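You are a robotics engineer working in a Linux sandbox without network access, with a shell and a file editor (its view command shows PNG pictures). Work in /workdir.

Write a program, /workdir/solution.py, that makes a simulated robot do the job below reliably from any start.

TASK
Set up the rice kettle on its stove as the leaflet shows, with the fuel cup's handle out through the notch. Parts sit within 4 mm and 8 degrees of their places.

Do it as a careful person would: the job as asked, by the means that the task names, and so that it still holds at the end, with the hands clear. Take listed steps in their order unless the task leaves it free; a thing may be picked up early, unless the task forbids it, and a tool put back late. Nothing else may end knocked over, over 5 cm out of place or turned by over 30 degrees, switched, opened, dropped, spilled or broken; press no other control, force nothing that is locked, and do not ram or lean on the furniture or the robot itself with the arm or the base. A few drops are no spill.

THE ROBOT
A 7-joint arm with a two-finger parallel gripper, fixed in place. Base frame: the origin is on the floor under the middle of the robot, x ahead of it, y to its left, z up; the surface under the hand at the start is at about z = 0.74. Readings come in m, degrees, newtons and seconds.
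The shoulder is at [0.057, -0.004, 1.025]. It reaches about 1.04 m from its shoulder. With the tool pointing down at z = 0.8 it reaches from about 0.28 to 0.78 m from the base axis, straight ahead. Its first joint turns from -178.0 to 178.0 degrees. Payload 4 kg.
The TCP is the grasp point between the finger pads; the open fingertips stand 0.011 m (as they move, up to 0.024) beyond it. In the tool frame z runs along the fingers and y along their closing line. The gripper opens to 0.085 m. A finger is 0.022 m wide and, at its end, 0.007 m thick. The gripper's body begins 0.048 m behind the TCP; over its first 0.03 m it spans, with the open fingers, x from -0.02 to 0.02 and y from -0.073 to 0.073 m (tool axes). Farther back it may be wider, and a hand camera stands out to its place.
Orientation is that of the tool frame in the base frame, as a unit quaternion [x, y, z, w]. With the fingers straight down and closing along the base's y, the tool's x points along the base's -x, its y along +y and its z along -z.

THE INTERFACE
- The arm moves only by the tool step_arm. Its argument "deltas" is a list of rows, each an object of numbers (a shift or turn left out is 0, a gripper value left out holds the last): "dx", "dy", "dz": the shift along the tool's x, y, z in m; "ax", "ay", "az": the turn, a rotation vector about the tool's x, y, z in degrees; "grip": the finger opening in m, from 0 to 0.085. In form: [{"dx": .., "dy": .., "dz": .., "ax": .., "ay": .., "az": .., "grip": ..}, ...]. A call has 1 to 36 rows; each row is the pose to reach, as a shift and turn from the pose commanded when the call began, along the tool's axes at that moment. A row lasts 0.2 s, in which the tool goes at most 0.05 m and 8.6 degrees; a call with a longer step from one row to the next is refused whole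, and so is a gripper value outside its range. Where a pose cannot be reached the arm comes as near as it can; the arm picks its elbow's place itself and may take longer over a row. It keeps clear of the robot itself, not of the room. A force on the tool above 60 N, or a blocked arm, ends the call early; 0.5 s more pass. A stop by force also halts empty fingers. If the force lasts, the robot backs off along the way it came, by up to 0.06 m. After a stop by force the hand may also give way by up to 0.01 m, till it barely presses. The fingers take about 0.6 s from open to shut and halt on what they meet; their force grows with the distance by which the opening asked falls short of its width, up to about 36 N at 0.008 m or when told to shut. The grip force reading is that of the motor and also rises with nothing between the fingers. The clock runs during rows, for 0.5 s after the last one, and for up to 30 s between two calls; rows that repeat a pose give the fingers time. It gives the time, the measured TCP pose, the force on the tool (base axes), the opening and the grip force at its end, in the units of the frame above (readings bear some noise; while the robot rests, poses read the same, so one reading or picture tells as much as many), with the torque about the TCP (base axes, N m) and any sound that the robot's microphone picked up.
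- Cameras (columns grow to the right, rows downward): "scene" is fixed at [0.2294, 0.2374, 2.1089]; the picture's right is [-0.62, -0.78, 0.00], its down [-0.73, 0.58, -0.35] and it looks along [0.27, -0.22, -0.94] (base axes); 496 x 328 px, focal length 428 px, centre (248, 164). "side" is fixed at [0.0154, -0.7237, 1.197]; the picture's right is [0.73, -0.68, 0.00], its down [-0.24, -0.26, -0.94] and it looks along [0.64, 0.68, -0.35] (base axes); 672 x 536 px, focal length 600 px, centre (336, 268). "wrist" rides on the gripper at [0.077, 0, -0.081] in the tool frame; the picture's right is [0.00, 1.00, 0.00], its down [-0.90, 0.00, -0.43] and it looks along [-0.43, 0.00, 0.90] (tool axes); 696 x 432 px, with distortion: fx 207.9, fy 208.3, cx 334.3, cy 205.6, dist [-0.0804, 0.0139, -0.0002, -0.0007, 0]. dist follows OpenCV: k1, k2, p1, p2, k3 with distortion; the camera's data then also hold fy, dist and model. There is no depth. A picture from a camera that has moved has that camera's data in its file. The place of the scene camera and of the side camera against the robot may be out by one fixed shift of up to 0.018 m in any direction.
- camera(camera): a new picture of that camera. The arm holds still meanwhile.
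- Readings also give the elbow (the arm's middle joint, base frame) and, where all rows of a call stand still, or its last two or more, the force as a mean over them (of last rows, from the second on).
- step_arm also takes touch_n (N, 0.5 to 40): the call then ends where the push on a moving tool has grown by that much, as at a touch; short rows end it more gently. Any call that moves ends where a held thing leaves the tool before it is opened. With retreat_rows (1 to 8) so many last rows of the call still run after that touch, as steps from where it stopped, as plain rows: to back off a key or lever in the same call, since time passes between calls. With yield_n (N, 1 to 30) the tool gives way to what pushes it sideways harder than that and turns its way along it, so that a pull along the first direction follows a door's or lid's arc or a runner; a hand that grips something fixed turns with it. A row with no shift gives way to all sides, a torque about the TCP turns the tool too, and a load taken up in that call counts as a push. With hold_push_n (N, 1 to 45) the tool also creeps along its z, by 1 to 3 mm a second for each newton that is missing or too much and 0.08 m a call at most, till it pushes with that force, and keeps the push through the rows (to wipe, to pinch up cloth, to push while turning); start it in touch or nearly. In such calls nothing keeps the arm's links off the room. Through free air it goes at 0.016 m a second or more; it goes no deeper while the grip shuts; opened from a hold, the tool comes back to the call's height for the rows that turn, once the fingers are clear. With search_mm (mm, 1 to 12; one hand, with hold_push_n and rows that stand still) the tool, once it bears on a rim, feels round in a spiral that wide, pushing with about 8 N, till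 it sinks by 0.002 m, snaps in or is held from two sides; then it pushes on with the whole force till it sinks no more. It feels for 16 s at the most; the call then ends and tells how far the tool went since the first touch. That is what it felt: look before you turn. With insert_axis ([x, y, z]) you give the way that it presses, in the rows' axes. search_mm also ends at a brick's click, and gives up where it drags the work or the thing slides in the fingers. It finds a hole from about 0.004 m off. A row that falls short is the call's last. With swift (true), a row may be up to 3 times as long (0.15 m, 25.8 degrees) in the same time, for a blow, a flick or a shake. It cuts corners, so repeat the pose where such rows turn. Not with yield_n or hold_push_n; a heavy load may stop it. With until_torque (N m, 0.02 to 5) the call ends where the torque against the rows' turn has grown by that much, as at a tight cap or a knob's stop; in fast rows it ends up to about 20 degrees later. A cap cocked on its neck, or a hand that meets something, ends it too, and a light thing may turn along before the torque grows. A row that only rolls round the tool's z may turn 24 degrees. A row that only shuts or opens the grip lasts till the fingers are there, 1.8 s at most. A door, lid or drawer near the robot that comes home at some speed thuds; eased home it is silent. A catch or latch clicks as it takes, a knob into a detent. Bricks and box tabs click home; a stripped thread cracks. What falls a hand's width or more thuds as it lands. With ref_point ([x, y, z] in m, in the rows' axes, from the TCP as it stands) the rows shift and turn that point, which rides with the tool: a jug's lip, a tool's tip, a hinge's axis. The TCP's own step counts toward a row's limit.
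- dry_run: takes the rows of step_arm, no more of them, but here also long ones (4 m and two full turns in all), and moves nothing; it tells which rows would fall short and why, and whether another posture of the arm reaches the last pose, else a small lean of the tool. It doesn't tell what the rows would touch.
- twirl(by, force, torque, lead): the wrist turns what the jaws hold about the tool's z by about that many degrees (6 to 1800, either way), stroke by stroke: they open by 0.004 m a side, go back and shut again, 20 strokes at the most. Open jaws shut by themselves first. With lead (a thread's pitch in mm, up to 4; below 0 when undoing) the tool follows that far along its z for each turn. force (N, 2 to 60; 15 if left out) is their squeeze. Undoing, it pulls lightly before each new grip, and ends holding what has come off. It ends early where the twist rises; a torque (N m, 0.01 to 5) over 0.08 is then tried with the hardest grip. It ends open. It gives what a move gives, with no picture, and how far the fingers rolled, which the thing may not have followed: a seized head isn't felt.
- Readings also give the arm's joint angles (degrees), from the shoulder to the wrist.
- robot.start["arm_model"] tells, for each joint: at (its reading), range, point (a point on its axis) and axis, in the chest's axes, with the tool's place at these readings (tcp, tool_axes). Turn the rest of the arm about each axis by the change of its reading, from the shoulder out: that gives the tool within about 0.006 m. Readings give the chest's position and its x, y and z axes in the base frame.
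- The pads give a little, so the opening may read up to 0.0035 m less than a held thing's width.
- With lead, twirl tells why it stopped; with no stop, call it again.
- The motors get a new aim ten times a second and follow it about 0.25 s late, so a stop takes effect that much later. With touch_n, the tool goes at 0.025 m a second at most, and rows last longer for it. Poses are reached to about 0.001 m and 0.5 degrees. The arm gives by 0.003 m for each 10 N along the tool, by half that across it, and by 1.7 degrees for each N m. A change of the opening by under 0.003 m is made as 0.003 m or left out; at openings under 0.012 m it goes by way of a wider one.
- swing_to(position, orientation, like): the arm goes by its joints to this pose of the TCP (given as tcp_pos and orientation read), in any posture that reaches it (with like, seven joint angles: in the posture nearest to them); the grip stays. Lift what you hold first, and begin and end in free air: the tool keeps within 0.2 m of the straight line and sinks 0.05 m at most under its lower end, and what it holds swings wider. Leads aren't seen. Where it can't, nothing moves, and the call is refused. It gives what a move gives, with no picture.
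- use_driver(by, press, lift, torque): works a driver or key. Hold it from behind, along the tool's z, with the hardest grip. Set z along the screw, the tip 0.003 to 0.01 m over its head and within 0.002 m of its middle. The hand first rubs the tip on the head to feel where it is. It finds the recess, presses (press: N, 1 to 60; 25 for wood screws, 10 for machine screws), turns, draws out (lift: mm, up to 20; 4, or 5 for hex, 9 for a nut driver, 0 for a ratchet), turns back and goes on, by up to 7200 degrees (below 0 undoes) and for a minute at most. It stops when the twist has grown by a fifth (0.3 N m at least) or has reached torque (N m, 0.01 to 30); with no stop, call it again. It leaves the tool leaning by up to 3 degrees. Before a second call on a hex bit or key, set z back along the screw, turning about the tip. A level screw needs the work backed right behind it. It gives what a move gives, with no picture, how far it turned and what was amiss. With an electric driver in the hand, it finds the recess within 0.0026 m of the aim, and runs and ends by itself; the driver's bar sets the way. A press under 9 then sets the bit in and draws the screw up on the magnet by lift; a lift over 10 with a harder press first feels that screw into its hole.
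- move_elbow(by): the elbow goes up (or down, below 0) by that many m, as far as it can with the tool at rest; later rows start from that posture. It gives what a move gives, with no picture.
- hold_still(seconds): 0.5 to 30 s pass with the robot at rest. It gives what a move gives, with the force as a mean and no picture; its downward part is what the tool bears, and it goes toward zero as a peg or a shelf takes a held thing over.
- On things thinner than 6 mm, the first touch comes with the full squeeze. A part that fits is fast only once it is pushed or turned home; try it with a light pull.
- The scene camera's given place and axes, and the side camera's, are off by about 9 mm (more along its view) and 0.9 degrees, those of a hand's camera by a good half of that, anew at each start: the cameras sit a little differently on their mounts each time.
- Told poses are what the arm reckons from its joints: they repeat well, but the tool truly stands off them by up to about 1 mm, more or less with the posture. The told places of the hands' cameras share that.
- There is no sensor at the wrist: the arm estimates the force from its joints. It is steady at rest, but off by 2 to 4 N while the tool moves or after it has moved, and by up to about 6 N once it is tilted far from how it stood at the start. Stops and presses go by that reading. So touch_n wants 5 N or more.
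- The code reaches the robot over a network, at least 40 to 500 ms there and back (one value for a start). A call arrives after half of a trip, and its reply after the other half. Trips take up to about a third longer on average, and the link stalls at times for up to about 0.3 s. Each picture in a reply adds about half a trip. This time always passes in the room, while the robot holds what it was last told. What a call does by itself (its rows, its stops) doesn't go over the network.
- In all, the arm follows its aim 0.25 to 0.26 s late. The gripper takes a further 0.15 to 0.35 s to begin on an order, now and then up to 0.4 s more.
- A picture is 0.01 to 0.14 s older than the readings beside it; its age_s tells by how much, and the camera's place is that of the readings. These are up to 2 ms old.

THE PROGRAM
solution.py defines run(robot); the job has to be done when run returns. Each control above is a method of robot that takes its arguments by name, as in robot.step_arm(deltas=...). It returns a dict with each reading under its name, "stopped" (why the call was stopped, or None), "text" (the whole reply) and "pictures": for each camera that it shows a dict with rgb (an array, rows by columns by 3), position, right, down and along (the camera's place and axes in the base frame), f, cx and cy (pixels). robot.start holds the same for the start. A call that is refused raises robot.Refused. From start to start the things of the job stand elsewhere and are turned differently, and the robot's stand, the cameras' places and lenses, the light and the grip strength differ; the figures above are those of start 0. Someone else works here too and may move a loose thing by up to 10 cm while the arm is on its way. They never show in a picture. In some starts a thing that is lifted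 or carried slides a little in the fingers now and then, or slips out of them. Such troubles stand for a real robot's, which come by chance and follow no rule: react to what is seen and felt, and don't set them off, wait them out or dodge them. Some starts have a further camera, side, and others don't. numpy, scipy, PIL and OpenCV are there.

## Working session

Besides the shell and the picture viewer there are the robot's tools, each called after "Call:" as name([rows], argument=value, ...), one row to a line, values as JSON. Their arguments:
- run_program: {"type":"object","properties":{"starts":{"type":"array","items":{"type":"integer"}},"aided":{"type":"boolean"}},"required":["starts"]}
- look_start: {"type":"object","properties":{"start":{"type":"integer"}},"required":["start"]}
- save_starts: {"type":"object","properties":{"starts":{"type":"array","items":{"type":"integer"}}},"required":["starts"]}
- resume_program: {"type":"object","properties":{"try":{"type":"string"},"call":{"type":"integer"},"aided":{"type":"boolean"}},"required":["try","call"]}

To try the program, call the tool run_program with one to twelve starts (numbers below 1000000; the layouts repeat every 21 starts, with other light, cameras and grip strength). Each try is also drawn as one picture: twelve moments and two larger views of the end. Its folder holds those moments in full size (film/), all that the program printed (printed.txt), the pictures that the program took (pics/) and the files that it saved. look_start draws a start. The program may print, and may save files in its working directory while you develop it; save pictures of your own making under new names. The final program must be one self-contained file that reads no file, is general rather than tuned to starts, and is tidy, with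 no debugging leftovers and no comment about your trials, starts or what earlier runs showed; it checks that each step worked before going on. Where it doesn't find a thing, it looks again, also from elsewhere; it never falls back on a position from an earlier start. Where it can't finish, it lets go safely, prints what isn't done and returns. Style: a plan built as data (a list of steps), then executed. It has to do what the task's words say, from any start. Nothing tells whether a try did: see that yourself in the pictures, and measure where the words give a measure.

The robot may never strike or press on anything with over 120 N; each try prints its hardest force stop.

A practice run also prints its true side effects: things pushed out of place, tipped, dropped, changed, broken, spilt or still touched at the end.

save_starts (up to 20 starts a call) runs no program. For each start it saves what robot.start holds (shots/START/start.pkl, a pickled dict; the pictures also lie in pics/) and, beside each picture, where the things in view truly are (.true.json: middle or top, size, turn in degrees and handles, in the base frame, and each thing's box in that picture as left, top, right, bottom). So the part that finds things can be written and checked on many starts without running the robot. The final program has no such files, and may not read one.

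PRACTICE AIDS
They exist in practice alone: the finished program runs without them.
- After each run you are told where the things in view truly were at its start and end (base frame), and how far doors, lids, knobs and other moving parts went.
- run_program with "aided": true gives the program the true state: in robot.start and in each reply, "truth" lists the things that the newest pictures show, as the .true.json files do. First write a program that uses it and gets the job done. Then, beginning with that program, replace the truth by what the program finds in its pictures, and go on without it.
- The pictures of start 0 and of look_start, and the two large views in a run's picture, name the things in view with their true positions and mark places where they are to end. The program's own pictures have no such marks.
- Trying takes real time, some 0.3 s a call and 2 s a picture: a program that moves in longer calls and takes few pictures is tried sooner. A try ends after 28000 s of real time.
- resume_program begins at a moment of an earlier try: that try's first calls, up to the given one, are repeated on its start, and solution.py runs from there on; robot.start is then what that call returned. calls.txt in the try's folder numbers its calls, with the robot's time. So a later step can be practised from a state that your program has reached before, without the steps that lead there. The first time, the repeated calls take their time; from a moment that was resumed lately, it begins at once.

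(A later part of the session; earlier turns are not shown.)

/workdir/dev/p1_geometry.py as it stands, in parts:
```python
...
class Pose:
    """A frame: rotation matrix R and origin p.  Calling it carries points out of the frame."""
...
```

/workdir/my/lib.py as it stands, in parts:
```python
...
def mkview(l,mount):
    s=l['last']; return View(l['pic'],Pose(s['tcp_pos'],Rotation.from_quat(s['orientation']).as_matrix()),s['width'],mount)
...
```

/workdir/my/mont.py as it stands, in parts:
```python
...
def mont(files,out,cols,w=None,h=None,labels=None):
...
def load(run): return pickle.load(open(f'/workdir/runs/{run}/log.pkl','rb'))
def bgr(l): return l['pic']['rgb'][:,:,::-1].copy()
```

```bash
cd /workdir/dev; cat p4_arm.py
```

```text
# ------------------------------------------------------------------------------------------ the arm

BASE_AXIS = np.array([0.06, 0.0, 0.0])
SHOULDER = np.array([0.06, 0.0, 1.025])
WRIST = np.array([0.0, 0.0, -0.31])  # the wrist's centre in the tool frame
NEAREST, FARTHEST = 0.265, 0.722     # of the wrist from the shoulder
FINGERS_DOWN = np.diag([-1.0, 1.0, -1.0])


class Setback(Exception):
    """A step did not go as planned."""


def hand_pose(p, yaw, lean=(0.0, 0.0, 0.0)):
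    """Fingers down and the camera looking along `yaw`, then leaned by a level rotation vector."""
    return Pose(p, rot(lean) @ rot(yaw * UP) @ FINGERS_DOWN)


def yaw_and_lean(hand):
    axis = np.cross(-UP, hand.R[:, 2])
    lean = axis / max(norm(axis), 1e-9) * np.degrees(np.arctan2(norm(axis), -hand.R[2, 2]))
    return Pose(R=rot(-lean) @ hand.R @ FINGERS_DOWN).yaw, lean


def azimuth(p):
    return bearing(p - BASE_AXIS)


def roll(hand):
    """About the angle at which the last joint stands for this pose; its range ends near 180 either way."""
    return wrap(yaw_and_lean(hand)[0] - azimuth(hand(WRIST)) - 180)


def in_reach(hand):
    return NEAREST <= norm(hand(WRIST) - SHOULDER) <= FARTHEST


def into_reach(hand):
    """The pose, shifted level toward or away from the base until the arm reaches it."""
    wrist = hand(WRIST) - SHOULDER
    level = norm(wrist[:2])
    wanted = np.clip(level, NEAREST, np.sqrt(FARTHEST ** 2 - wrist[2] ** 2))
    return hand + heading(bearing(wrist)) * (wanted - level)


def at_height(pose, z):
    return pose + (z - pose.p[2]) * UP


class Arm:
    def __init__(self, robot):
        self.robot, self.state, self.mount = robot, robot.start, Pose()

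    @property
    def pose(self):
        return Pose(self.state["tcp_pos"], Rotation.from_quat(self.state["orientation"]).as_matrix())

    @property
    def opening(self):
        return self.state["width"]

    def look(self):
        return View(self.robot.camera(camera="wrist")["pictures"]["wrist"], self.pose, self.opening, self.mount)

    def path(self, start, goal, pace=0.04, turn=8.0, bow=0.0):
        """Evenly eased poses from start to goal that turn the way the last joint's range allows."""
        (yaw0, lean0), (yaw1, lean1) = yaw_and_lean(start), yaw_and_lean(goal)
        now = self.state["joint angles"][6]
        roll0 = now + wrap(roll(start) - now)
        roll1 = roll(goal) if abs(roll(goal)) < 165 else np.sign(roll0) * 180 + wrap(roll(goal) - 180)
        swing = roll1 - roll0 + azimuth(goal(WRIST)) - azimuth(start(WRIST))
        swing += wrap(yaw1 - yaw0 - swing)
        rows = max((norm(goal.p - start.p) + 2 * bow) / pace, (abs(swing) + norm(lean1 - lean0)) / turn)
        shares = np.cumsum(np.minimum(1, 0.4 * np.minimum(*np.indices([int(rows) + 3])[0] * [[1], [-1]]
                                                          + [[1], [int(rows) + 3]])))
        poses = []
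        for share in shares / shares[-1]:
            pose = hand_pose(start.p + share * (goal.p - start.p), yaw0 + share * swing, lean0 + share * (lean1 - lean0))
            inward = -heading(azimuth(pose.p)) * bow * np.sin(np.pi * share)
            poses.append(into_reach(pose + inward) if share < 1 and rows * pace > 0.1 else pose)
        return poses

    def follow(self, poses, opening=None, **options):
        """Runs through the poses; False where the arm was stopped on the way."""
        for first in range(0, len(poses), 35):
            rows, back = [], self.pose.inverse
            for pose in poses[first:first + 35]:
                step = back @ pose
                row = dict(zip(("dx", "dy", "dz", "ax", "ay", "az"), map(float, np.r_[step.p, rotvec(step.R)])))
                rows.append(row if opening is None else {**row, "grip": float(opening)})
            self.state = self.robot.step_arm(deltas=rows + rows[-1:], **options)
            if self.state["stopped"]:
                return False
        return True

    def move(self, goal, opening=None, **pacing):
        if not self.follow(self.path(self.pose, goal, **pacing), opening):
            raise Setback(f"the arm was stopped: {self.state['stopped']}")
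        miss = self.pose.inverse @ goal
        if norm(miss.p) > 0.005 or norm(rotvec(miss.R)) > 2.5:
            raise Setback("the arm did not reach its pose")

    def feel_toward(self, goal, pace, force):
        """Goes straight for the goal until the tool meets something; True if it did."""
        start = self.pose
        count = int(norm(goal.p - start.p) / pace) + 1
        poses = [Pose(start.p + (goal.p - start.p) * (k + 1) / count, goal.R) for k in range(count)]
        return not self.follow(poses, touch_n=force)

    def grip(self, opening):
        self.state = self.robot.step_arm(deltas=[{"grip": float(np.clip(opening, 0.0, 0.085))}])

    def raise_elbow(self):
        if abs(self.state["joint angles"][2]) > 20:
            self.state = self.robot.move_elbow(by=0.4)


# ------------------------------------------------------------------------------------------ grips

@dataclass
class Pinch:
    """A place to grip a part, in the part's frame."""
    point: np.ndarray  # between the fingertips
    yaw: float
    width: float
    room: float = 0.022   # by how much the jaws open beyond the width
    floor: float = 0.003  # no corner of a finger goes lower

    def hand(self, lean=0.0, cant=0.0):
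        """The hand's pose, leaned about the closing line and canted about the line across it."""
        R = hand_pose(self.point, self.yaw).R @ rot((0, lean, 0)) @ rot((cant, 0, 0))
        corner = 0.011 * abs(R[2, 0]) + (self.opening(cant) / 2 + 0.007) * abs(R[2, 1])
        tips = np.r_[self.point[:2], max(self.point[2], self.floor + corner)]
        sunk = R[:, 2] * [1, 1, 0] * 0.006
        return Pose(tips + sunk - R[:, 2] * fingertip(self.width), R)

    def opening(self, cant=0.0):
        return self.width + self.room


def round_pinches(radius, z, width, angles=range(0, 360, 15), sides=(90, -90), **more):
    return [Pinch(radius * heading(angle) + z * UP, angle + side, width, **more) for angle in angles for side in sides]


# Grips with which a part can be set in its place.
PINCHES = {
    SLAB: [],
    STOVE: round_pinches(0.0535, 0.05, 0.009, range(45, 316, 15)),
    CUP: [Pinch(np.array([0.0775, 0, 0.009]), 0, 0.014)],
    FUEL: round_pinches(0, 0.0225, 0.036, sides=[0]),
    RING: round_pinches(0.0528, 0.005, 0.017),
    KETTLE: round_pinches(0.044, 0.044, 0.005, floor=0.036),
    STEAMER: round_pinches(0, 0.012, 0.016, sides=[0], floor=0.006),
    LID: round_pinches(0, 0.022, 0.048, (90, 270), [0], floor=0.021),
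}

# Further grips that only serve to shift a part on the table.
SHIFTING_PINCHES = {
    SLAB: round_pinches(0.0683, 0.0135, 0.02, room=0.016, floor=0.0135),
    CUP: [Pinch(np.array([0.0775, 0, 0.009]), 180, 0.014)]
    + round_pinches(0, 0.006, 0.048, [a + b for a in (0, 180) for b in range(-45, 46, 15)], [0], room=0.018),
    FUEL: round_pinches(0, 0.008, 0.036, sides=[0]),
    LID: round_pinches(0.018, 0.022, 0.012, (0, 180), room=0.012, floor=0.0205),
}


@lru_cache(maxsize=None)
def hand_skin(millimetres):
    return np.vstack([box.skin(0.012) for box in finger_boxes(millimetres / 1000) + WRIST_BOXES])


def hand_points(opening):
    return hand_skin(round(opening * 1000))


def clearance(points, scene):
    return min((part.distance(pose.inverse(points)).min() for part, pose in scene.items()), default=1.0)


def headroom(points, scene, margin=0.015):
    """How far the points have to be raised to pass over all the parts of the scene."""
    rise = [TABLE_Z + margin - points[:, 2].min()]
    for part, pose in scene.items():
        skin = pose(part.skin)
        low, high = skin.min(0), skin.max(0)
        over = norm(points[:, :2] - (low + high)[:2] / 2) < norm(skin[:, :2] - (low + high)[:2] / 2).max() + margin
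        if over.any():
            rise.append(high[2] + margin - points[over, 2].min())
    return max(rise)
```

```bash
cd /workdir/dev; cat p5_job.py dbg.py
```

```text
# ------------------------------------------------------------------------------------------ the job

@dataclass
class Step:
    """Set `part` on `base`, its foot `seat` above the base's foot, having lined it up at `hover` above that."""
    part: Part
    base: Part
    seat: float
    hover: float


PLAN = [
    Step(STOVE, SLAB, seat=0.012, hover=0.018),
    Step(CUP, STOVE, seat=0.008, hover=0.082),
    Step(FUEL, CUP, seat=0.008, hover=0.026),
    Step(RING, STOVE, seat=0.072, hover=0.02),
    Step(KETTLE, RING, seat=-0.012, hover=0.04),
    Step(STEAMER, KETTLE, seat=0.034, hover=0.048),
    Step(LID, KETTLE, seat=0.066, hover=0.018),
]

# The leaning leaflet and the goods behind it, in the frame of the leaflet's lower edge.
BACKDROP = [Box((-0.3, -0.4 * z), (-0.22, 0.22), (0, z + 0.04)) for z in np.arange(0, 0.25, 0.04)]
BACKDROP += [Box((-0.3, -0.07), (-0.8, 0.8), (0, 0.22))]

SURVEY = [(0.5, -0.36), (0.5, -0.1), (0.52, 0.16), (0.48, 0.44)]
SURVEY_Z = 1.06
LOOK_HEIGHT = 0.07
ATTEMPTS = 6


@dataclass
class Grip:
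    pinch: Pinch
    hand: Pose  # in the part's frame
    cant: float = 0.0


class Job:
    def __init__(self, robot):
        self.arm = Arm(robot)
        self.scene = {}      # the pose of each part that has been found and is not in the hand
        self.stack = [SLAB]  # the parts that are in their places
        self.leaflet = None
        self.held = None     # the part in the hand, its pose in the tool frame, and the jaws' opening on it

    # -------------------------------------------------------------------------------------- looking

    def detect(self, views, part):
        """The best sighting of an upright part on the table, or None."""
        others, best = without(self.scene, part), None
        for view in views:
            for place in likely_places(view, part, TABLE_Z):
                if self.is_open_table(place, part.radius, others):
                    seen = find_near(view, part, Pose(place), others, 0.005)
                    rank = seen.quality * min(seen.shown, 0.5) / (0.3 + norm(place - view.camera.p))
                    if seen.sure and (best is None or rank > best[0]):
                        best = rank, seen

    def is_open_table(self, place, radius, scene):
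        apart = all(norm((pose.p - place)[:2]) > 0.75 * (part.radius + radius) for part, pose in scene.items())
        return apart and self.backdrop_gap(place[None]) > 0.5 * radius

    def backdrop_gap(self, points):
        local = self.leaflet.inverse(points)
        return min(box.distance(local).min() for box in BACKDROP)

    def survey(self, shift=0.0):
        """Pictures of the whole table from above."""
        hand = self.arm.pose
        stops = SURVEY if hand.p[1] < 0 else SURVEY[::-1]
        yaw = 90 if (roll(hand) < 0) != bool(shift) else 270
        views = []
        for x, y in stops:
            self.travel(into_reach(hand_pose((x + shift, y + shift, SURVEY_Z), yaw)), 0.085)
            views.append(self.arm.look())
        return views

    def take_stock(self):
        """Finds the leaflet and the slab, calibrates the camera on the slab, and finds the other parts."""
        for shift in (0.0, 0.06, -0.06):
            views = self.survey(shift)
            clearness, self.leaflet = max((find_leaflet(view) for view in views), key=lambda found: found[0])
            slab = self.detect(views, SLAB) if clearness > 0.15 else None
            if slab and self.calibrate_on(slab.pose):
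                for part in PARTS[1:]:
                    self.note(part, self.detect(views, part))
                return
        raise Setback("the leaflet or the slab was not found")

    def calibrate_on(self, slab):
        views, out = [], azimuth(slab.p)
        stances = [(-120, 0.0, 0.17, 0), (-40, 0.1, 0.2, 12), (40, -0.1, 0.2, 20), (120, 0.0, 0.17, 0)]
        for turn, aside, height, lean in stances[::1 if roll(self.arm.pose) < 0 else -1]:
            place = slab.p + aside * heading(out + 90) - 0.003 * lean * heading(out) + height * UP
            self.travel(into_reach(hand_pose(place, out + 180 + turn, lean * heading(out - 90))))
            views.append(self.arm.look())
        self.scene[SLAB] = calibrate(views, self.arm.mount, slab)
        return all(judge(view, SLAB, self.scene[SLAB], {}).sure for view in views)

    def note(self, part, sighting):
        if sighting:
            self.scene[part] = sighting.pose
        else:
            self.scene.pop(part, None)

    def search(self, part):
        """Looks the table over, from other places each time, until the part is found."""
        for shift in (0.0, 0.06, -0.06):
            views = self.survey(shift)
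            self.scene = {other: self.scene[other] for other in self.stack}
            for other in PARTS:
                if other not in self.stack and not (self.held and other is self.held[0]):
                    self.note(other, self.detect(views, other))
            if part in self.scene:
                return
        raise Setback(f"the {part.name} was not found")

    def refresh(self, view, part):
        """Measures a loose part afresh; if it has been moved, looks for it in the whole picture."""
        seen = find_near(view, part, self.scene[part], self.scene)
        self.note(part, seen if seen.sure and seen.quality > 0.4 else self.detect([view], part))

    def refresh_stack(self, view, held):
        """Measures the stack afresh, as one body; False if it is not where it was."""
        group, scene = {part: self.scene[part] for part in self.stack}, {**self.scene, **held}
        shifts = grid(0.004, 0.001)
        shift = shifts[sum(overlay(view, part, pose, shifts, scene) for part, pose in group.items()).argmax()]
        group = {part: pose + shift for part, pose in group.items()}
        group = fit_group(view, group, scene, AT_REST * [0.3, 0.3, 1, 1, 1, 0.1], group[SLAB])
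        matches = [view.match(part, pose, {**scene, **group}, 1.5) for part, pose in group.items()]
        counts = [len(match.points) for match in matches]
        support = np.dot([match.support(pose) for match, pose in zip(matches, group.values())], counts)
        if support < 0.3 * max(sum(counts), 20):
            return False
        self.scene.update(group)
        return True

    def measure_held(self, view):
        part, in_hand, width = self.held
        seen = find_in_hand(view, part, view.hand @ in_hand, {})
        if not seen.sure:
            raise Setback(f"the {part.name} is not seen in the hand")
        self.held = part, view.hand.inverse @ seen.pose, width
        return seen.pose

    # -------------------------------------------------------------------------------------- moving

    def body(self, opening=None):
        """Points on the hand and on what it holds, in the tool frame."""
        points = hand_points(max(self.arm.opening, opening or 0.0))
        return np.vstack([points, self.held[1](self.held[0].skin)]) if self.held else points

    def travel(self, goal, opening=None, least=0.11):
        """Goes up, across and down to the goal, with the lowest point at least `least` over the table."""
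        arm, body = self.arm, self.body(opening)
        pacing = dict(pace=0.03, turn=7.0) if self.held else {}
        start = arm.pose
        level = arm.path(at_height(start, TABLE_Z), at_height(goal, TABLE_Z))
        swept = np.vstack([pose(body) for pose in [at_height(start, TABLE_Z)] + level])
        z = TABLE_Z + max(headroom(swept, self.scene), TABLE_Z + least - swept[:, 2].min())
        first, last = (into_reach(at_height(pose, max(z, pose.p[2]))) for pose in (start, goal))
        if first.p[2] > start.p[2] + 0.002:
            self.go(first, **pacing)
        for bow in (0.0, 0.05, 0.1, 0.15):
            if not self.leaflet or min(self.backdrop_gap(pose(body)) for pose in
                                       arm.path(first, last, bow=bow)[2:-2] + [first + (0, 0, 1)]) > 0.01:
                break
        self.go(last, opening, bow=bow, **pacing)
        if not self.held:
            arm.raise_elbow()
        if last.p[2] > goal.p[2] + 0.001:
            self.go(goal, **pacing)

    def go(self, goal, opening=None, **pacing):
        try:
            self.arm.move(goal, opening, **pacing)
        finally:
            self.check_hold()

    def check_hold(self):
        if self.held and self.arm.opening < self.held[2] - 0.003:
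            part, self.held = self.held[0], None
            raise Setback(f"the {part.name} slipped out of the fingers")

    # -------------------------------------------------------------------------------------- planning

    def goal(self, step):
        base = self.scene[step.base]
        yaw = self.leaflet.yaw if step.part is STOVE else self.scene[STOVE].yaw
        return Pose.upright(base.p + step.seat * UP, yaw)

    @staticmethod
    def alike(part, goal):
        """The poses that look the same as the goal."""
        return [goal @ Pose.upright((0, 0, 0), turn) for turn in np.arange(0, 360, part.period or 15)]

    def cost(self, hand, opening, scene, rise):
        """How awkward a pose of the hand is; infinite where it cannot be taken."""
        if not (in_reach(hand) and in_reach(hand + rise * UP)):
            return np.inf
        points = hand(hand_points(opening))
        gap = min(clearance(points, scene), self.backdrop_gap(points))
        if gap < 0.003:
            return np.inf
        stretch = norm(hand(WRIST) - SHOULDER)
        return (max(0.0, 0.025 - gap) * 200 + max(0.0, abs(roll(hand)) - 130) / 10
                + max(0.0, stretch - 0.66) * 20 + max(0.0, 0.32 - stretch) * 20)

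    def plan_direct(self, step, pose):
        """The handiest grip that takes the part at `pose` and also sets it in its place, or None."""
        part, best = step.part, (np.inf, None)
        loose = without(self.scene, part, *self.stack)
        goals = self.alike(part, self.goal(step))
        for pinch in PINCHES[part]:
            hand = pinch.hand()
            taking = self.cost(pose @ hand, pinch.opening(), without(self.scene, part), LOOK_HEIGHT)
            if taking >= best[0]:
                continue
            for goal in sorted(goals, key=lambda g: abs(roll(g @ hand) - roll(pose @ hand))):
                cost = taking + abs(roll(goal @ hand) - roll(pose @ hand)) / 120
                if cost < best[0]:
                    cost += self.cost(goal @ hand, pinch.width + 0.01, loose, step.hover + 0.01)
                    best = min(best, (cost, (Grip(pinch, hand), goal)), key=lambda option: option[0])
        return best[1]

    def plan_shift(self, part):
        """The handiest grip, upright or leaning, that lifts the part where it stands."""
        pose, best = self.scene[part], (np.inf, None)
        leans = [0, 10, -10, 17, -17, 24, -24, 30, -30, 36, -36]
        cants = [0, 8, -8, 16, -16, 22, -22] if part is LID else [0]
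        for lean, cant, pinch in product(leans, cants, SHIFTING_PINCHES.get(part, []) + PINCHES[part]):
            cost = abs(lean) / 10 + abs(cant) / 3
            if cost >= best[0] or (cant and pinch.width > 0.02):
                continue
            hand = pinch.hand(lean, cant)
            cost += self.cost(pose @ hand, pinch.opening(cant), without(self.scene, part), LOOK_HEIGHT)
            if cost < best[0] and part.distance(hand(hand_points(pinch.opening(cant)))).min() > 0.0005:
                best = cost, Grip(pinch, hand, cant)
        if best[1] is None:
            raise Setback(f"no grip reaches the {part.name}")
        return best[1]

    def free_spots(self, part, pose):
        """Clear poses on the table within easy reach, the nearest and least obstructed first."""
        others, spots = without(self.scene, part), []
        for shift, turn in product(grid(0.36, 0.03), (0, 45, -45, 90, -90) if part.period else (0,)):
            spot = Pose.upright(np.r_[(pose.p + shift)[:2], TABLE_Z], pose.yaw + turn)
            if not (0.36 < norm((spot.p - BASE_AXIS)[:2]) < 0.64 and spot.p[0] > 0.4 and abs(spot.p[1]) < 0.48):
                continue
            gap = clearance(spot(part.skin[::3]), others)
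            if gap > 0.025:
                way = np.vstack([Pose(p, spot.R)(part.skin[::3]) for p in np.linspace(pose.p, spot.p, 8)[2:]])
                spots.append((norm(shift) + 3 * headroom(way, others, 0.008) + 3 * max(0.0, 0.06 - gap)
                              + abs(turn) / 2000, spot))
        return [spot for _, spot in sorted(spots, key=lambda option: option[0])]

    # -------------------------------------------------------------------------------------- handling

    def pick(self, part, grip):
        """Takes the part; False, with the hand still empty, if it proves to lie otherwise than was thought."""
        arm, planned = self.arm, self.scene[part]
        opening = grip.pinch.opening(grip.cant)
        self.travel(planned @ grip.hand + LOOK_HEIGHT * UP, opening)
        self.refresh(arm.look(), part)
        if part not in self.scene:
            return False
        pose = self.scene[part]
        turn = wrap(pose.yaw - planned.yaw, part.period) if part.period else 0.0
        if norm((pose.p - planned.p)[:2]) > 0.008 or abs(turn) > 8:
            return False
        pose = Pose.upright(pose.p, planned.yaw + turn)
        hand = pose @ grip.hand
        self.go(hand + (part.height - grip.pinch.point[2] + 0.012) * UP, pace=0.02)
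        if arm.feel_toward(hand, 0.005, 8.0) and arm.pose.p[2] > hand.p[2] + 0.003:
            raise Setback(f"the fingers met something on the way to the {part.name}")
        arm.grip(0.0)
        if not -0.004 < arm.opening - grip.pinch.width < 0.004 + abs(grip.cant) / 2000:
            raise Setback(f"the fingers did not close on the {part.name}")
        self.held = part, arm.pose.inverse @ pose, min(arm.opening, grip.pinch.width)
        del self.scene[part]
        self.go(arm.pose + 0.02 * UP, pace=0.008)
        if grip.cant:
            pads = Pose((0, 0, fingertip(grip.pinch.width) - 0.006))
            self.held = part, pads @ Pose(R=rot((grip.cant, 0, 0))) @ pads.inverse @ self.held[1], self.held[2]
        self.measure_held(arm.look())
        return True

    def release(self):
        """Opens the jaws a little and draws them straight up."""
        arm, (part, in_hand, width) = self.arm, self.held
        self.scene[part], self.held = arm.pose @ in_hand, None
        arm.grip(max(width + 0.008, 0.018))
        self.go(into_reach(arm.pose + 0.04 * UP), pace=0.012)
        self.go(into_reach(arm.pose + 0.04 * UP), max(width + 0.02, 0.05), pace=0.02)

    def set_down(self, spot):
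        """Sets the held part on the table."""
        part, in_hand, _ = self.held
        hand = spot @ in_hand.inverse
        self.travel(hand + 0.015 * UP, least=0.015)
        self.arm.feel_toward(hand + -0.006 * UP, 0.002, 6.0)
        self.check_hold()
        self.release()
        self.scene[part] = spot
        self.refresh(self.arm.look(), part)

    def bring_near(self, step):
        """Moves a part that cannot go to its place directly to a spot from where it can."""
        part = step.part
        if not self.pick(part, self.plan_shift(part)):
            return
        part, in_hand, width = self.held
        for spot in self.free_spots(part, self.arm.pose @ in_hand):
            if self.cost(spot @ in_hand.inverse, width + 0.02, self.scene, 0.08) < 3 and self.plan_direct(step, spot):
                return self.set_down(spot)
        raise Setback(f"there is no room for the {part.name}")

    def seat(self, step, turn):
        """Lines the held part up over its place and lowers it until it sits at the right depth."""
        arm, part = self.arm, step.part

        def placing():
            goal = self.goal(step)
            return Pose.upright(goal.p, goal.yaw + turn if part.period else (arm.pose @ self.held[1]).yaw)

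        self.travel(Pose.upright(self.goal(step).p, self.goal(step).yaw + turn) @ self.held[1].inverse + step.hover * UP)
        for _ in range(4):
            view = arm.look()
            pose = self.measure_held(view)
            if not self.refresh_stack(view, {part: pose}):
                raise Setback("the stack is not where it was")
            hand = placing() @ self.held[1].inverse
            self.go(hand + (step.hover - 0.004) * UP, pace=0.004, turn=3.0)
            arm.feel_toward(at_height(hand, min(arm.pose.p[2], hand.p[2] + 0.008)), 0.004, 7.0) or \
                arm.feel_toward(hand + -0.005 * UP, 0.0015, 7.0)
            self.check_hold()
            if (arm.pose @ self.held[1]).p[2] < placing().p[2] + 0.0025:
                return placing()
            self.go(at_height(arm.pose, hand.p[2] + step.hover), pace=0.01)
        raise Setback(f"the {part.name} did not sink into its place")

    def inspect(self, step, goal):
        """Checks from above that the part sits in its place."""
        view = self.arm.look()
        part, before = step.part, self.scene[step.base].p
        placed = {part: self.scene.pop(part)}
        if not self.refresh_stack(view, placed):
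            raise Setback("the stack is not where it was")
        goal += self.scene[step.base].p - before
        seen = fit(view, part, best_overlay(view, part, [goal], grid(0.003, 0.001), self.scene), self.scene, AT_REST)
        self.scene[part] = seen.pose
        if not seen.sure or norm((seen.pose.p - goal.p)[:2]) > 0.003 or abs(wrap(seen.pose.yaw - goal.yaw)) > 5:
            raise Setback(f"the {part.name} does not sit in its place")
        self.stack.append(part)

    def attempt(self, step):
        part = step.part
        for _ in range(8):
            if part not in self.scene:
                self.search(part)
            plan = self.plan_direct(step, self.scene[part])
            if plan is None:
                self.bring_near(step)
            elif self.pick(part, plan[0]):
                goal = self.seat(step, plan[1].yaw - self.goal(step).yaw)
                self.release()
                return self.inspect(step, goal)
        raise Setback(f"the {part.name} could not be taken")

    def recover(self, part):
        """Gets the hand empty and clear after a setback."""
        if self.held:
            part, in_hand, width = self.held
            self.set_down(self.free_spots(part, self.arm.pose @ in_hand)[0])
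        else:
            self.arm.grip(max(self.arm.opening + 0.01, 0.03))
            self.arm.move(into_reach(self.arm.pose + 0.06 * UP))
            self.scene.pop(part, None)

    def carry_out(self, step):
        for _ in range(ATTEMPTS):
            try:
                return self.attempt(step)
            except Setback as setback:
                print(f"{step.part.name}: {setback}")
                self.recover(step.part)
        raise Setback(f"the {step.part.name} could not be set in its place")


def run(robot):
    job = Job(robot)
    try:
        job.take_stock()
        for step in PLAN:
            job.carry_out(step)
    except Setback as setback:
        print(f"Stopped: {setback}. Not in place:", ", ".join(s.part.name for s in PLAN if s.part not in job.stack))
    else:
        print("The rice kettle is set up.")


# ======== development wrapper ========
import pickle, traceback, time as _time
_NAMES={'slab':SLAB,'stove':STOVE,'cup':CUP,'block':FUEL,'ring':RING,'kettle':KETTLE,'insert':STEAMER,'lid':LID}
_S=dict(log=[],job=None,ctx=[],n=0,t=0.0,truth={},calls=[])
def _tp(truth):
    out={}
    for t in truth or []:
        p=_NAMES.get(t['name'].split()[-1])
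        if p is None: continue
        c=np.array(t['centre']); c[2]=t['foot_top_z'][0]; yaw=t['yaw']-90
        if p is CUP: c=c-0.035*heading(yaw)
        out[p]=Pose.upright(c,yaw)
    return out
def _f(p): return f"[{p.p[0]:.4f} {p.p[1]:.4f} {p.p[2]:.4f} y{p.yaw:.1f} t{p.tilt:.1f}]"
_out=[]
def _say(*a): _out.append(f"{_S['n']:3d} {_S['t']:5.0f}s "+' '.join(str(x) for x in a))
class _Rec:
    def __init__(s,r): s._r=r; s.start=r.start; s.Refused=r.Refused; s.last=r.start
    def __getattr__(s,name):
        fn=getattr(s._r,name)
        def call(**kw):
            r=fn(**kw); _S['n']+=1
            if name=='camera':
                j=_S['job']; pk=lambda p:(p.p,p.R)
                _S['truth']=_tp(r.get('truth'))
                _S['log'].append(dict(tag='/'.join(_S['ctx']),n=_S['n'],last={k:v for k,v in s.last.items() if k not in('pictures','truth','arm_model')},pic=r['pictures'][kw['camera']],truth=r.get('truth'),
                    mount=pk(j.arm.mount),scene={p.name:pk(q) for p,q in j.scene.items()},stack=[p.name for p in j.stack],held=j.held and (_hp(j).name,pk(_hh(j))),leaflet=j.leaflet and pk(j.leaflet)))
                _say('  pic',len(_S['log'])-1,'/'.join(_S['ctx']))
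            elif name!='dry_run':
                s.last=r; _S['t']=r['time']
                _S['calls'].append((_S['n'],name,{k:v for k,v in kw.items() if k!='deltas'},{k:v for k,v in r.items() if k not in('pictures','truth')}))
                extra=[l for l in r['text'].split('\n') if l.split(':')[0] not in ('time','tcp_pos','orientation','wrist_force','ft_torque','width','gripper_force','joint angles','elbow','chest position','chest axes',"joints allow a turn about the tool's z of")]
                if extra: _say('  #',' | '.join(extra)[:150],r['tcp_pos'],r['width'],r['wrist_force'])
            return r
        return call
def _hp(j): return j.held[0] if isinstance(j.held,tuple) else j.held.part
def _hh(j): return j.held[1] if isinstance(j.held,tuple) else j.held.pose
def _wrap(name,after=None):
    if not hasattr(Job,name): return
    fn=getattr(Job,name)
    def w(self,*a,**k):
        _S['job']=self; x=a[0] if a else None
        pn=getattr(getattr(x,'part',x),'name','')
        before=(dict(self.scene),self.held and _hh(self))
        _S['ctx'].append(name+(':'+pn if pn and not any(pn in c for c in _S['ctx']) else ''))
        try:
            r=fn(self,*a,**k)
            if after: after(self,a,r,before)
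            return r
        except Setback as e:
            if not hasattr(e,'said'): e.said=1; _say('SETBACK',name,e)
            raise
        finally: _S['ctx'].pop()
    setattr(Job,name,w)
def _err(part,pose):
    t=_S['truth'].get(part)
    return '' if t is None else f" err {((pose.p-t.p)*1e3).round(1)}"+(f" {wrap(pose.yaw-t.yaw,part.period):.1f}" if part.period else '')
def _stock(j,a,r,b):
    _say('mount',(j.arm.mount.p*1e3).round(2),rotvec(j.arm.mount.R).round(2),'leaflet',_f(j.leaflet))
    for p,q in j.scene.items(): _say('   ',p.name,_f(q))
_wrap('take_stock',_stock); _wrap('search',_stock)
_wrap('refresh',lambda j,a,r,b:_say('refresh',a[1].name,_f(j.scene[a[1]])+_err(a[1],j.scene[a[1]]) if a[1] in j.scene else 'LOST',_S.get('q')))
_wrap('refresh_stack',lambda j,a,r,b:_say('stack',r,((j.scene[SLAB].p-b[0][SLAB].p)*1e3).round(2),_err(j.stack[-1],j.scene[j.stack[-1]])))
def _mh(j,a,r,b):
    d=_hh(j)@b[1].inverse
    _say('held',((_hh(j).p-b[1].p)*1e3).round(1),rotvec(d.R).round(1),_S.get('q'),'w',j.arm.opening,_err(_hp(j),r))
_wrap('measure_held',_mh)
_wrap('pick',lambda j,a,r,b:_say('pick',a[0].name,r,'J',j.arm.state['joint angles'],'lean',round(180-j.arm.pose.tilt)))
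_wrap('seat',lambda j,a,r,b:_say('seated',a[0].part.name,(((j.arm.pose@_hh(j)).p-r.p)*1e3).round(1),j.arm.state['wrist_force']))
_wrap('inspect',lambda j,a,r,b:_say('inspect',a[0].part.name,((j.scene[a[0].part].p-j.goal(a[0]).p)*1e3).round(1),round(wrap(j.scene[a[0].part].yaw-j.goal(a[0]).yaw,a[0].part.period or 1e-9),1),_S.get('q'),_err(a[0].part,j.scene[a[0].part])))
for _n in ('survey','calibrate_on','bring_near','set_down','recover','shift','relocate_stack','stand_up','check_all'): _wrap(_n)
_judge=judge
def judge(*a,**k):
    r=_judge(*a,**k); _S['q']=f"q{r.quality:.2f} s{r.shown:.2f}"; return r
_run=run
def run(robot):
    t0=_time.process_time()
    try: _run(_Rec(robot))
    except Exception: _say(traceback.format_exc()); print(traceback.format_exc()[-600:])
    _say('cpu',round(_time.process_time()-t0))
    open('trace.txt','w').write('\n'.join(_out)+'\n')
    pickle.dump(_S['log'],open('log.pkl','wb')); pickle.dump(_S['calls'],open('calls.pkl','wb'))
```

Call:
run_program(starts=[5], aided=true)

```text
start 5: the program ran to its end; ended at 454 s after 198 calls; force stops 0; side effects: none; picture: runs/006_start5/film.png
truly, at the start (base frame, m): round stove slab middle [0.524, -0.016, 0.749], turned 74.0 degrees; clay stove middle [0.445, 0.179, 0.78], turned 167.0 degrees; iron fuel cup middle [0.577, 0.361, 0.753], turned 5.0 degrees; blue fuel block middle [0.341, -0.069, 0.755], turned 171.0 degrees; iron stove ring middle [0.643, 0.176, 0.749], turned -172.0 degrees; flanged rice kettle middle [0.616, -0.198, 0.776], turned -91.0 degrees; steamer insert middle [0.634, -0.395, 0.755], turned 99.0 degrees; wooden kettle lid middle [0.746, -0.048, 0.761], turned -46.0 degrees
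truly, at the end (base frame, m): round stove slab middle [0.524, -0.016, 0.749], turned 74.0 degrees; clay stove middle [0.445, 0.179, 0.78], turned 167.0 degrees; iron fuel cup middle [0.577, 0.361, 0.753], turned 5.0 degrees; blue fuel block middle [0.341, -0.069, 0.755], turned 171.0 degrees; iron stove ring middle [0.643, 0.176, 0.749], turned -172.0 degrees; flanged rice kettle middle [0.616, -0.198, 0.776], turned -91.0 degrees; steamer insert middle [0.634, -0.395, 0.755], turned 99.0 degrees; wooden kettle lid middle [0.746, -0.048, 0.761], turned -46.0 degrees
stove: the stove could not be taken
stove: the stove could not be taken
stove: the stove could not be taken
stove: the stove could not be taken
stove: the stove could not be taken
stove: the stove could not be taken
Stopped: the stove could not be set in its place. Not in place: stove, fuel cup, fuel block, ring, kettle, steamer, lid
```

```bash
cd /workdir/runs/006_start5; head -50 trace.txt | cut -c1-200; tail -2 trace.txt; cat /workdir/my/lib.py /workdir/my/mont.py
```

```text
  2     4s   pic 0 take_stock/survey
  4     7s   pic 1 take_stock/survey
  6    10s   pic 2 take_stock/survey
  8    12s   pic 3 take_stock/survey
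 10    19s   pic 4 take_stock/calibrate_on
 12    23s   pic 5 take_stock/calibrate_on
 14    27s   pic 6 take_stock/calibrate_on
 16    32s   # out of reach, approached as far as the arm can: row 1 [0.5251, -0.016, 0.9098] 0.0852 [0.2, 0.9, -0.9]
 17    32s   pic 7 take_stock/calibrate_on
 17    32s mount [-0.72  2.57 -2.31] [-0.24  0.05 -0.12] leaflet [0.8550 -0.0700 0.7400 y180.0 t0.0]
 17    32s     slab [0.5238 -0.0180 0.7399 y5.9 t0.0]
 17    32s     fuel block [0.3407 -0.0697 0.7400 y0.0 t0.0]
 17    32s     lid [0.7458 -0.0513 0.7400 y43.9 t0.0]
 17    32s     ring [0.6432 0.1733 0.7400 y3.5 t0.0]
 17    32s     fuel cup [0.5754 0.3931 0.7400 y-86.2 t0.0]
 17    32s     kettle [0.6163 -0.2017 0.7400 y-0.0 t0.0]
 17    32s     stove [0.4450 0.1778 0.7400 y98.4 t0.0]
 17    32s     steamer [0.6332 -0.3971 0.7400 y-0.0 t0.0]
 19    47s   pic 8 pick:stove
 19    47s refresh stove [0.4448 0.1783 0.7400 y77.0 t0.0] err [-0.2 -0.7 -0. ] 0.0 q0.54 s0.62
 19    47s pick stove False J [8.4, 29.1, -13.4, 101.4, 7.9, 50.4, 13.2] lean 0
 21    54s   # out of reach, approached as far as the arm can: row 1 [0.4967, 0.1659, 0.8845] 0.0308 [1.7, -0.3, 0.0]
 22    54s   pic 9 pick:stove
 22    54s refresh stove [0.4449 0.1782 0.7400 y-19.6 t0.0] err [-0.1 -0.8 -0. ] -96.6 q0.50 s0.65
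 22    54s pick stove False J [25.6, 31.0, 7.4, 96.7, -4.8, 52.5, -119.3] lean 0
 24    61s   # out of reach, approached as far as the arm can: row 1 [0.4222, 0.2265, 0.8836] 0.0308 [0.9, -0.5, 1.0]
 25    61s   pic 10 pick:stove
 25    61s refresh stove [0.4452 0.1781 0.7400 y76.9 t0.0] err [ 0.2 -0.9 -0. ] -0.1 q0.55 s0.64
 25    61s pick stove False J [18.5, 28.6, -19.3, 103.6, 12.2, 50.0, -18.2] lean 0
 27    67s   pic 11 pick:stove
 27    67s refresh stove [0.4452 0.1781 0.7400 y-13.5 t0.0] err [ 0.2 -0.9 -0. ] -90.5 q0.52 s0.63
 27    67s pick stove False J [31.3, 31.5, 16.1, 96.8, -10.5, 53.1, -114.4] lean 0
 29    72s   pic 12 pick:stove
 29    72s refresh stove [0.4451 0.1780 0.7400 y76.8 t0.0] err [ 0.1 -1.   0. ] -0.2 q0.53 s0.64
 29    72s pick stove False J [18.5, 27.7, -19.0, 104.8, 11.7, 49.4, -11.5] lean 0
 31    78s   pic 13 pick:stove
 31    78s refresh stove [0.4450 0.1779 0.7400 y-124.6 t0.0] err [ 0.  -1.1 -0. ] 158.4 q0.52 s0.64
 31    78s pick stove False J [31.5, 31.7, 16.5, 96.5, -11.0, 53.6, -113.9] lean 0
 33    81s   pic 14 pick:stove
 33    81s refresh stove [0.4449 0.1785 0.7400 y77.4 t0.0] err [-0.1 -0.5 -0. ] 0.4 q0.56 s0.62
 33    81s pick stove False J [27.2, 31.8, -1.1, 95.3, 0.9, 53.1, -63.4] lean 0
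 35    85s   pic 15 pick:stove
 35    85s refresh stove [0.4449 0.1779 0.7400 y-124.8 t0.0] err [-0.1 -1.1 -0. ] 158.2 q0.52 s0.63
 35    85s pick stove False J [32.1, 31.5, 17.4, 97.0, -11.6, 53.0, -112.9] lean 0
 36    87s   # mean force: [-0.71, -0.88, 0.26] [0.4974, 0.1661, 0.8843] 0.0408 [-0.7, -0.9, 0.3]
 39    92s   pic 16 search:stove/survey
 41    95s   pic 17 search:stove/survey
 43    98s   # out of reach, approached as far as the arm can: row 1 [0.5001, -0.0995, 1.0598] 0.0852 [-0.3, 0.9, 1.0]
 44    98s   pic 18 search:stove/survey
 46   102s   # out of reach, approached as far as the arm can: row 1 [0.4998, -0.3598, 1.06] 0.0852 [1.7, -0.2, 0.2]
197   452s   # mean force: [-0.11, 0.05, -0.51] [0.497, 0.1658, 0.8836] 0.0416 [-0.1, 0.0, -0.5]
198   454s cpu 93
import glob,pickle,json
exec(''.join(open(f).read() for f in sorted(glob.glob('/workdir/dev/p[1-9]_*.py'))))
from mont import *
NAMES={'slab':SLAB,'stove':STOVE,'cup':CUP,'block':FUEL,'ring':RING,'kettle':KETTLE,'insert':STEAMER,'lid':LID}
def tposes(truth):
    out={}
    for t in truth or []:
        p=NAMES.get(t['name'].split()[-1])
        if p is None: continue
        c=np.array(t['centre']); c[2]=t['foot_top_z'][0]; yaw=t['yaw']-90
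        if p is CUP: c=c-0.035*heading(yaw)
        out[p]=Pose.upright(c,yaw)
    return out
def mkview(l,mount):
    s=l['last']; return View(l['pic'],Pose(s['tcp_pos'],Rotation.from_quat(s['orientation']).as_matrix()),s['width'],mount)
def draw(v,scene,sc=2,only=None,box=None):
    im=cv2.resize(v.rgb[:,:,::-1].clip(0,255).astype(np.uint8),None,fx=sc,fy=sc,interpolation=cv2.INTER_CUBIC)
    cs,_=cv2.findContours(cv2.resize(v.free,None,fx=sc,fy=sc).astype(np.uint8),cv2.RETR_LIST,cv2.CHAIN_APPROX_SIMPLE); cv2.drawContours(im,cs,-1,(255,0,255),1)
    for p,pose in scene.items():
        if only and p not in only: continue
        P=pose(p.points); ok=v.sees(P,scene,own=p)
        for u in v.project(P[ok]): cv2.circle(im,tuple(int(round(16*((x+.5)*sc-.5))) for x in u),12,(0,255,0),-1,cv2.LINE_AA,4)
    if box: im=im[box[1]*sc:box[3]*sc,box[0]*sc:box[2]*sc]
    return im.copy()
def shot(s):
    d=pickle.load(open(f'/workdir/shots/{s}/start.pkl','rb')); T=[]
    for f in glob.glob(f'/workdir/shots/{s}/pics/*.true.json'): T+=json.load(open(f))['things']
    return dict(pic=d['pictures']['wrist'],last=d,truth=T,tag=str(s))
import cv2, numpy as np, sys
def mont(files,out,cols,w=None,h=None,labels=None):
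    ims=[cv2.imread(f) if isinstance(f,str) else f for f in files]
    w=w or max(i.shape[1] for i in ims); h=h or max(i.shape[0] for i in ims)
    rows=(len(ims)+cols-1)//cols
    M=np.zeros((rows*h,cols*w,3),np.uint8)
    for k,i in enumerate(ims):
        s=min(w/i.shape[1],h/i.shape[0])
        i=cv2.resize(i,(int(i.shape[1]*s),int(i.shape[0]*s)),interpolation=cv2.INTER_AREA if s<1 else cv2.INTER_CUBIC)
        cv2.putText(i,str(labels[k] if labels else k),(4,16),0,0.55,(0,255,255),2)
        r,c=divmod(k,cols); M[r*h:r*h+i.shape[0],c*w:c*w+i.shape[1]]=i
    cv2.imwrite(out,M)
import pickle
def load(run): return pickle.load(open(f'/workdir/runs/{run}/log.pkl','rb'))
def bgr(l): return l['pic']['rgb'][:,:,::-1].copy()
```

```bash
cd /workdir/my; cat > a1.py <<'E'
from lib import *
L=load('006_start5')
ims=[]
for i in (0,1,2,3,8,9):
    l=L[i]; v=mkview(l,Pose(*L[8]['mount']))
    ims.append(bgr(l) if i>=4 or i==2 else bgr(l))
mont(ims,'o.png',2,labels=[0,1,2,3,8,9])
C=pickle.load(open('/workdir/runs/006_start5/calls.pkl','rb'))
for c in C[:14]: print(c[0],c[1],c[3]['time'],c[3]['tcp_pos'],c[3]['joint angles'])
print(C[7][3]['text'])
E
python3 a1.py
```

```text
1 step_arm 3.6 [0.4799, 0.4399, 1.0597] [40.9, 45.9, -17.6, 36.3, 12.7, 98.8, 38.4]
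3 step_arm 6.7 [0.5215, 0.1602, 1.0608] [8.0, 26.2, -18.7, 71.3, 8.4, 83.9, 64.6]
5 step_arm 9.5 [0.5004, -0.1, 1.0596] [-22.3, 20.6, -13.6, 79.3, 4.6, 80.9, 98.8]
7 step_arm 12.3 [0.4998, -0.3606, 1.0603] [-43.2, 37.5, -8.7, 51.0, 5.3, 91.7, 126.4]
9 step_arm 19.1 [0.5248, -0.0148, 0.9095] [-14.8, 30.4, -19.4, 94.4, 11.8, 56.9, 109.5]
11 step_arm 23.2 [0.4619, -0.1148, 0.9404] [-25.0, 11.1, -5.0, 120.0, -10.2, 30.4, 66.5]
13 step_arm 26.8 [0.4926, 0.0852, 0.9411] [27.5, 17.1, 18.3, 109.3, -4.0, 42.7, -50.1]
15 step_arm 30.7 [0.5247, -0.0156, 0.9093] [21.6, 31.4, 35.9, 96.2, -21.1, 58.8, -100.5]
16 move_elbow 31.8 [0.5251, -0.016, 0.9098] [17.2, 30.3, 29.1, 95.8, -17.0, 58.0, -104.2]
18 step_arm 47.4 [0.4783, 0.1364, 0.8841] [8.4, 29.1, -13.4, 101.4, 7.9, 50.4, 13.2]
20 step_arm 53.0 [0.4965, 0.1659, 0.8842] [36.7, 32.1, 24.2, 97.2, -15.7, 53.9, -109.5]
21 move_elbow 54.5 [0.4967, 0.1659, 0.8845] [25.6, 31.0, 7.4, 96.7, -4.8, 52.5, -119.3]
23 step_arm 59.9 [0.4222, 0.2264, 0.8836] [12.5, 30.2, -28.2, 103.3, 18.1, 51.1, -23.6]
24 move_elbow 61.2 [0.4222, 0.2265, 0.8836] [18.5, 28.6, -19.3, 103.6, 12.2, 50.0, -18.2]
time: 30.7
tcp_pos: [0.5247, -0.0156, 0.9093]
orientation: [-0.486, 0.874, -0.002, 0.004]
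wrist_force: [0.7, 0.0, -1.1]
ft_torque: [0.07, 0.11, -0.03]
width: 0.0852
gripper_force: 0.1
joint angles: [21.6, 31.4, 35.9, 96.2, -21.1, 58.8, -100.5]
elbow: [0.2691, 0.076, 1.3821]
joints allow a turn about the tool's z of: [110.0, -350.0]
chest position: [-0.0001, -0.0001, 1.0248]
chest axes: [[1.0, 0.0, 0.0], [0.0, 1.0, 0.0], [0.0, 0.0, 1.0]]
```

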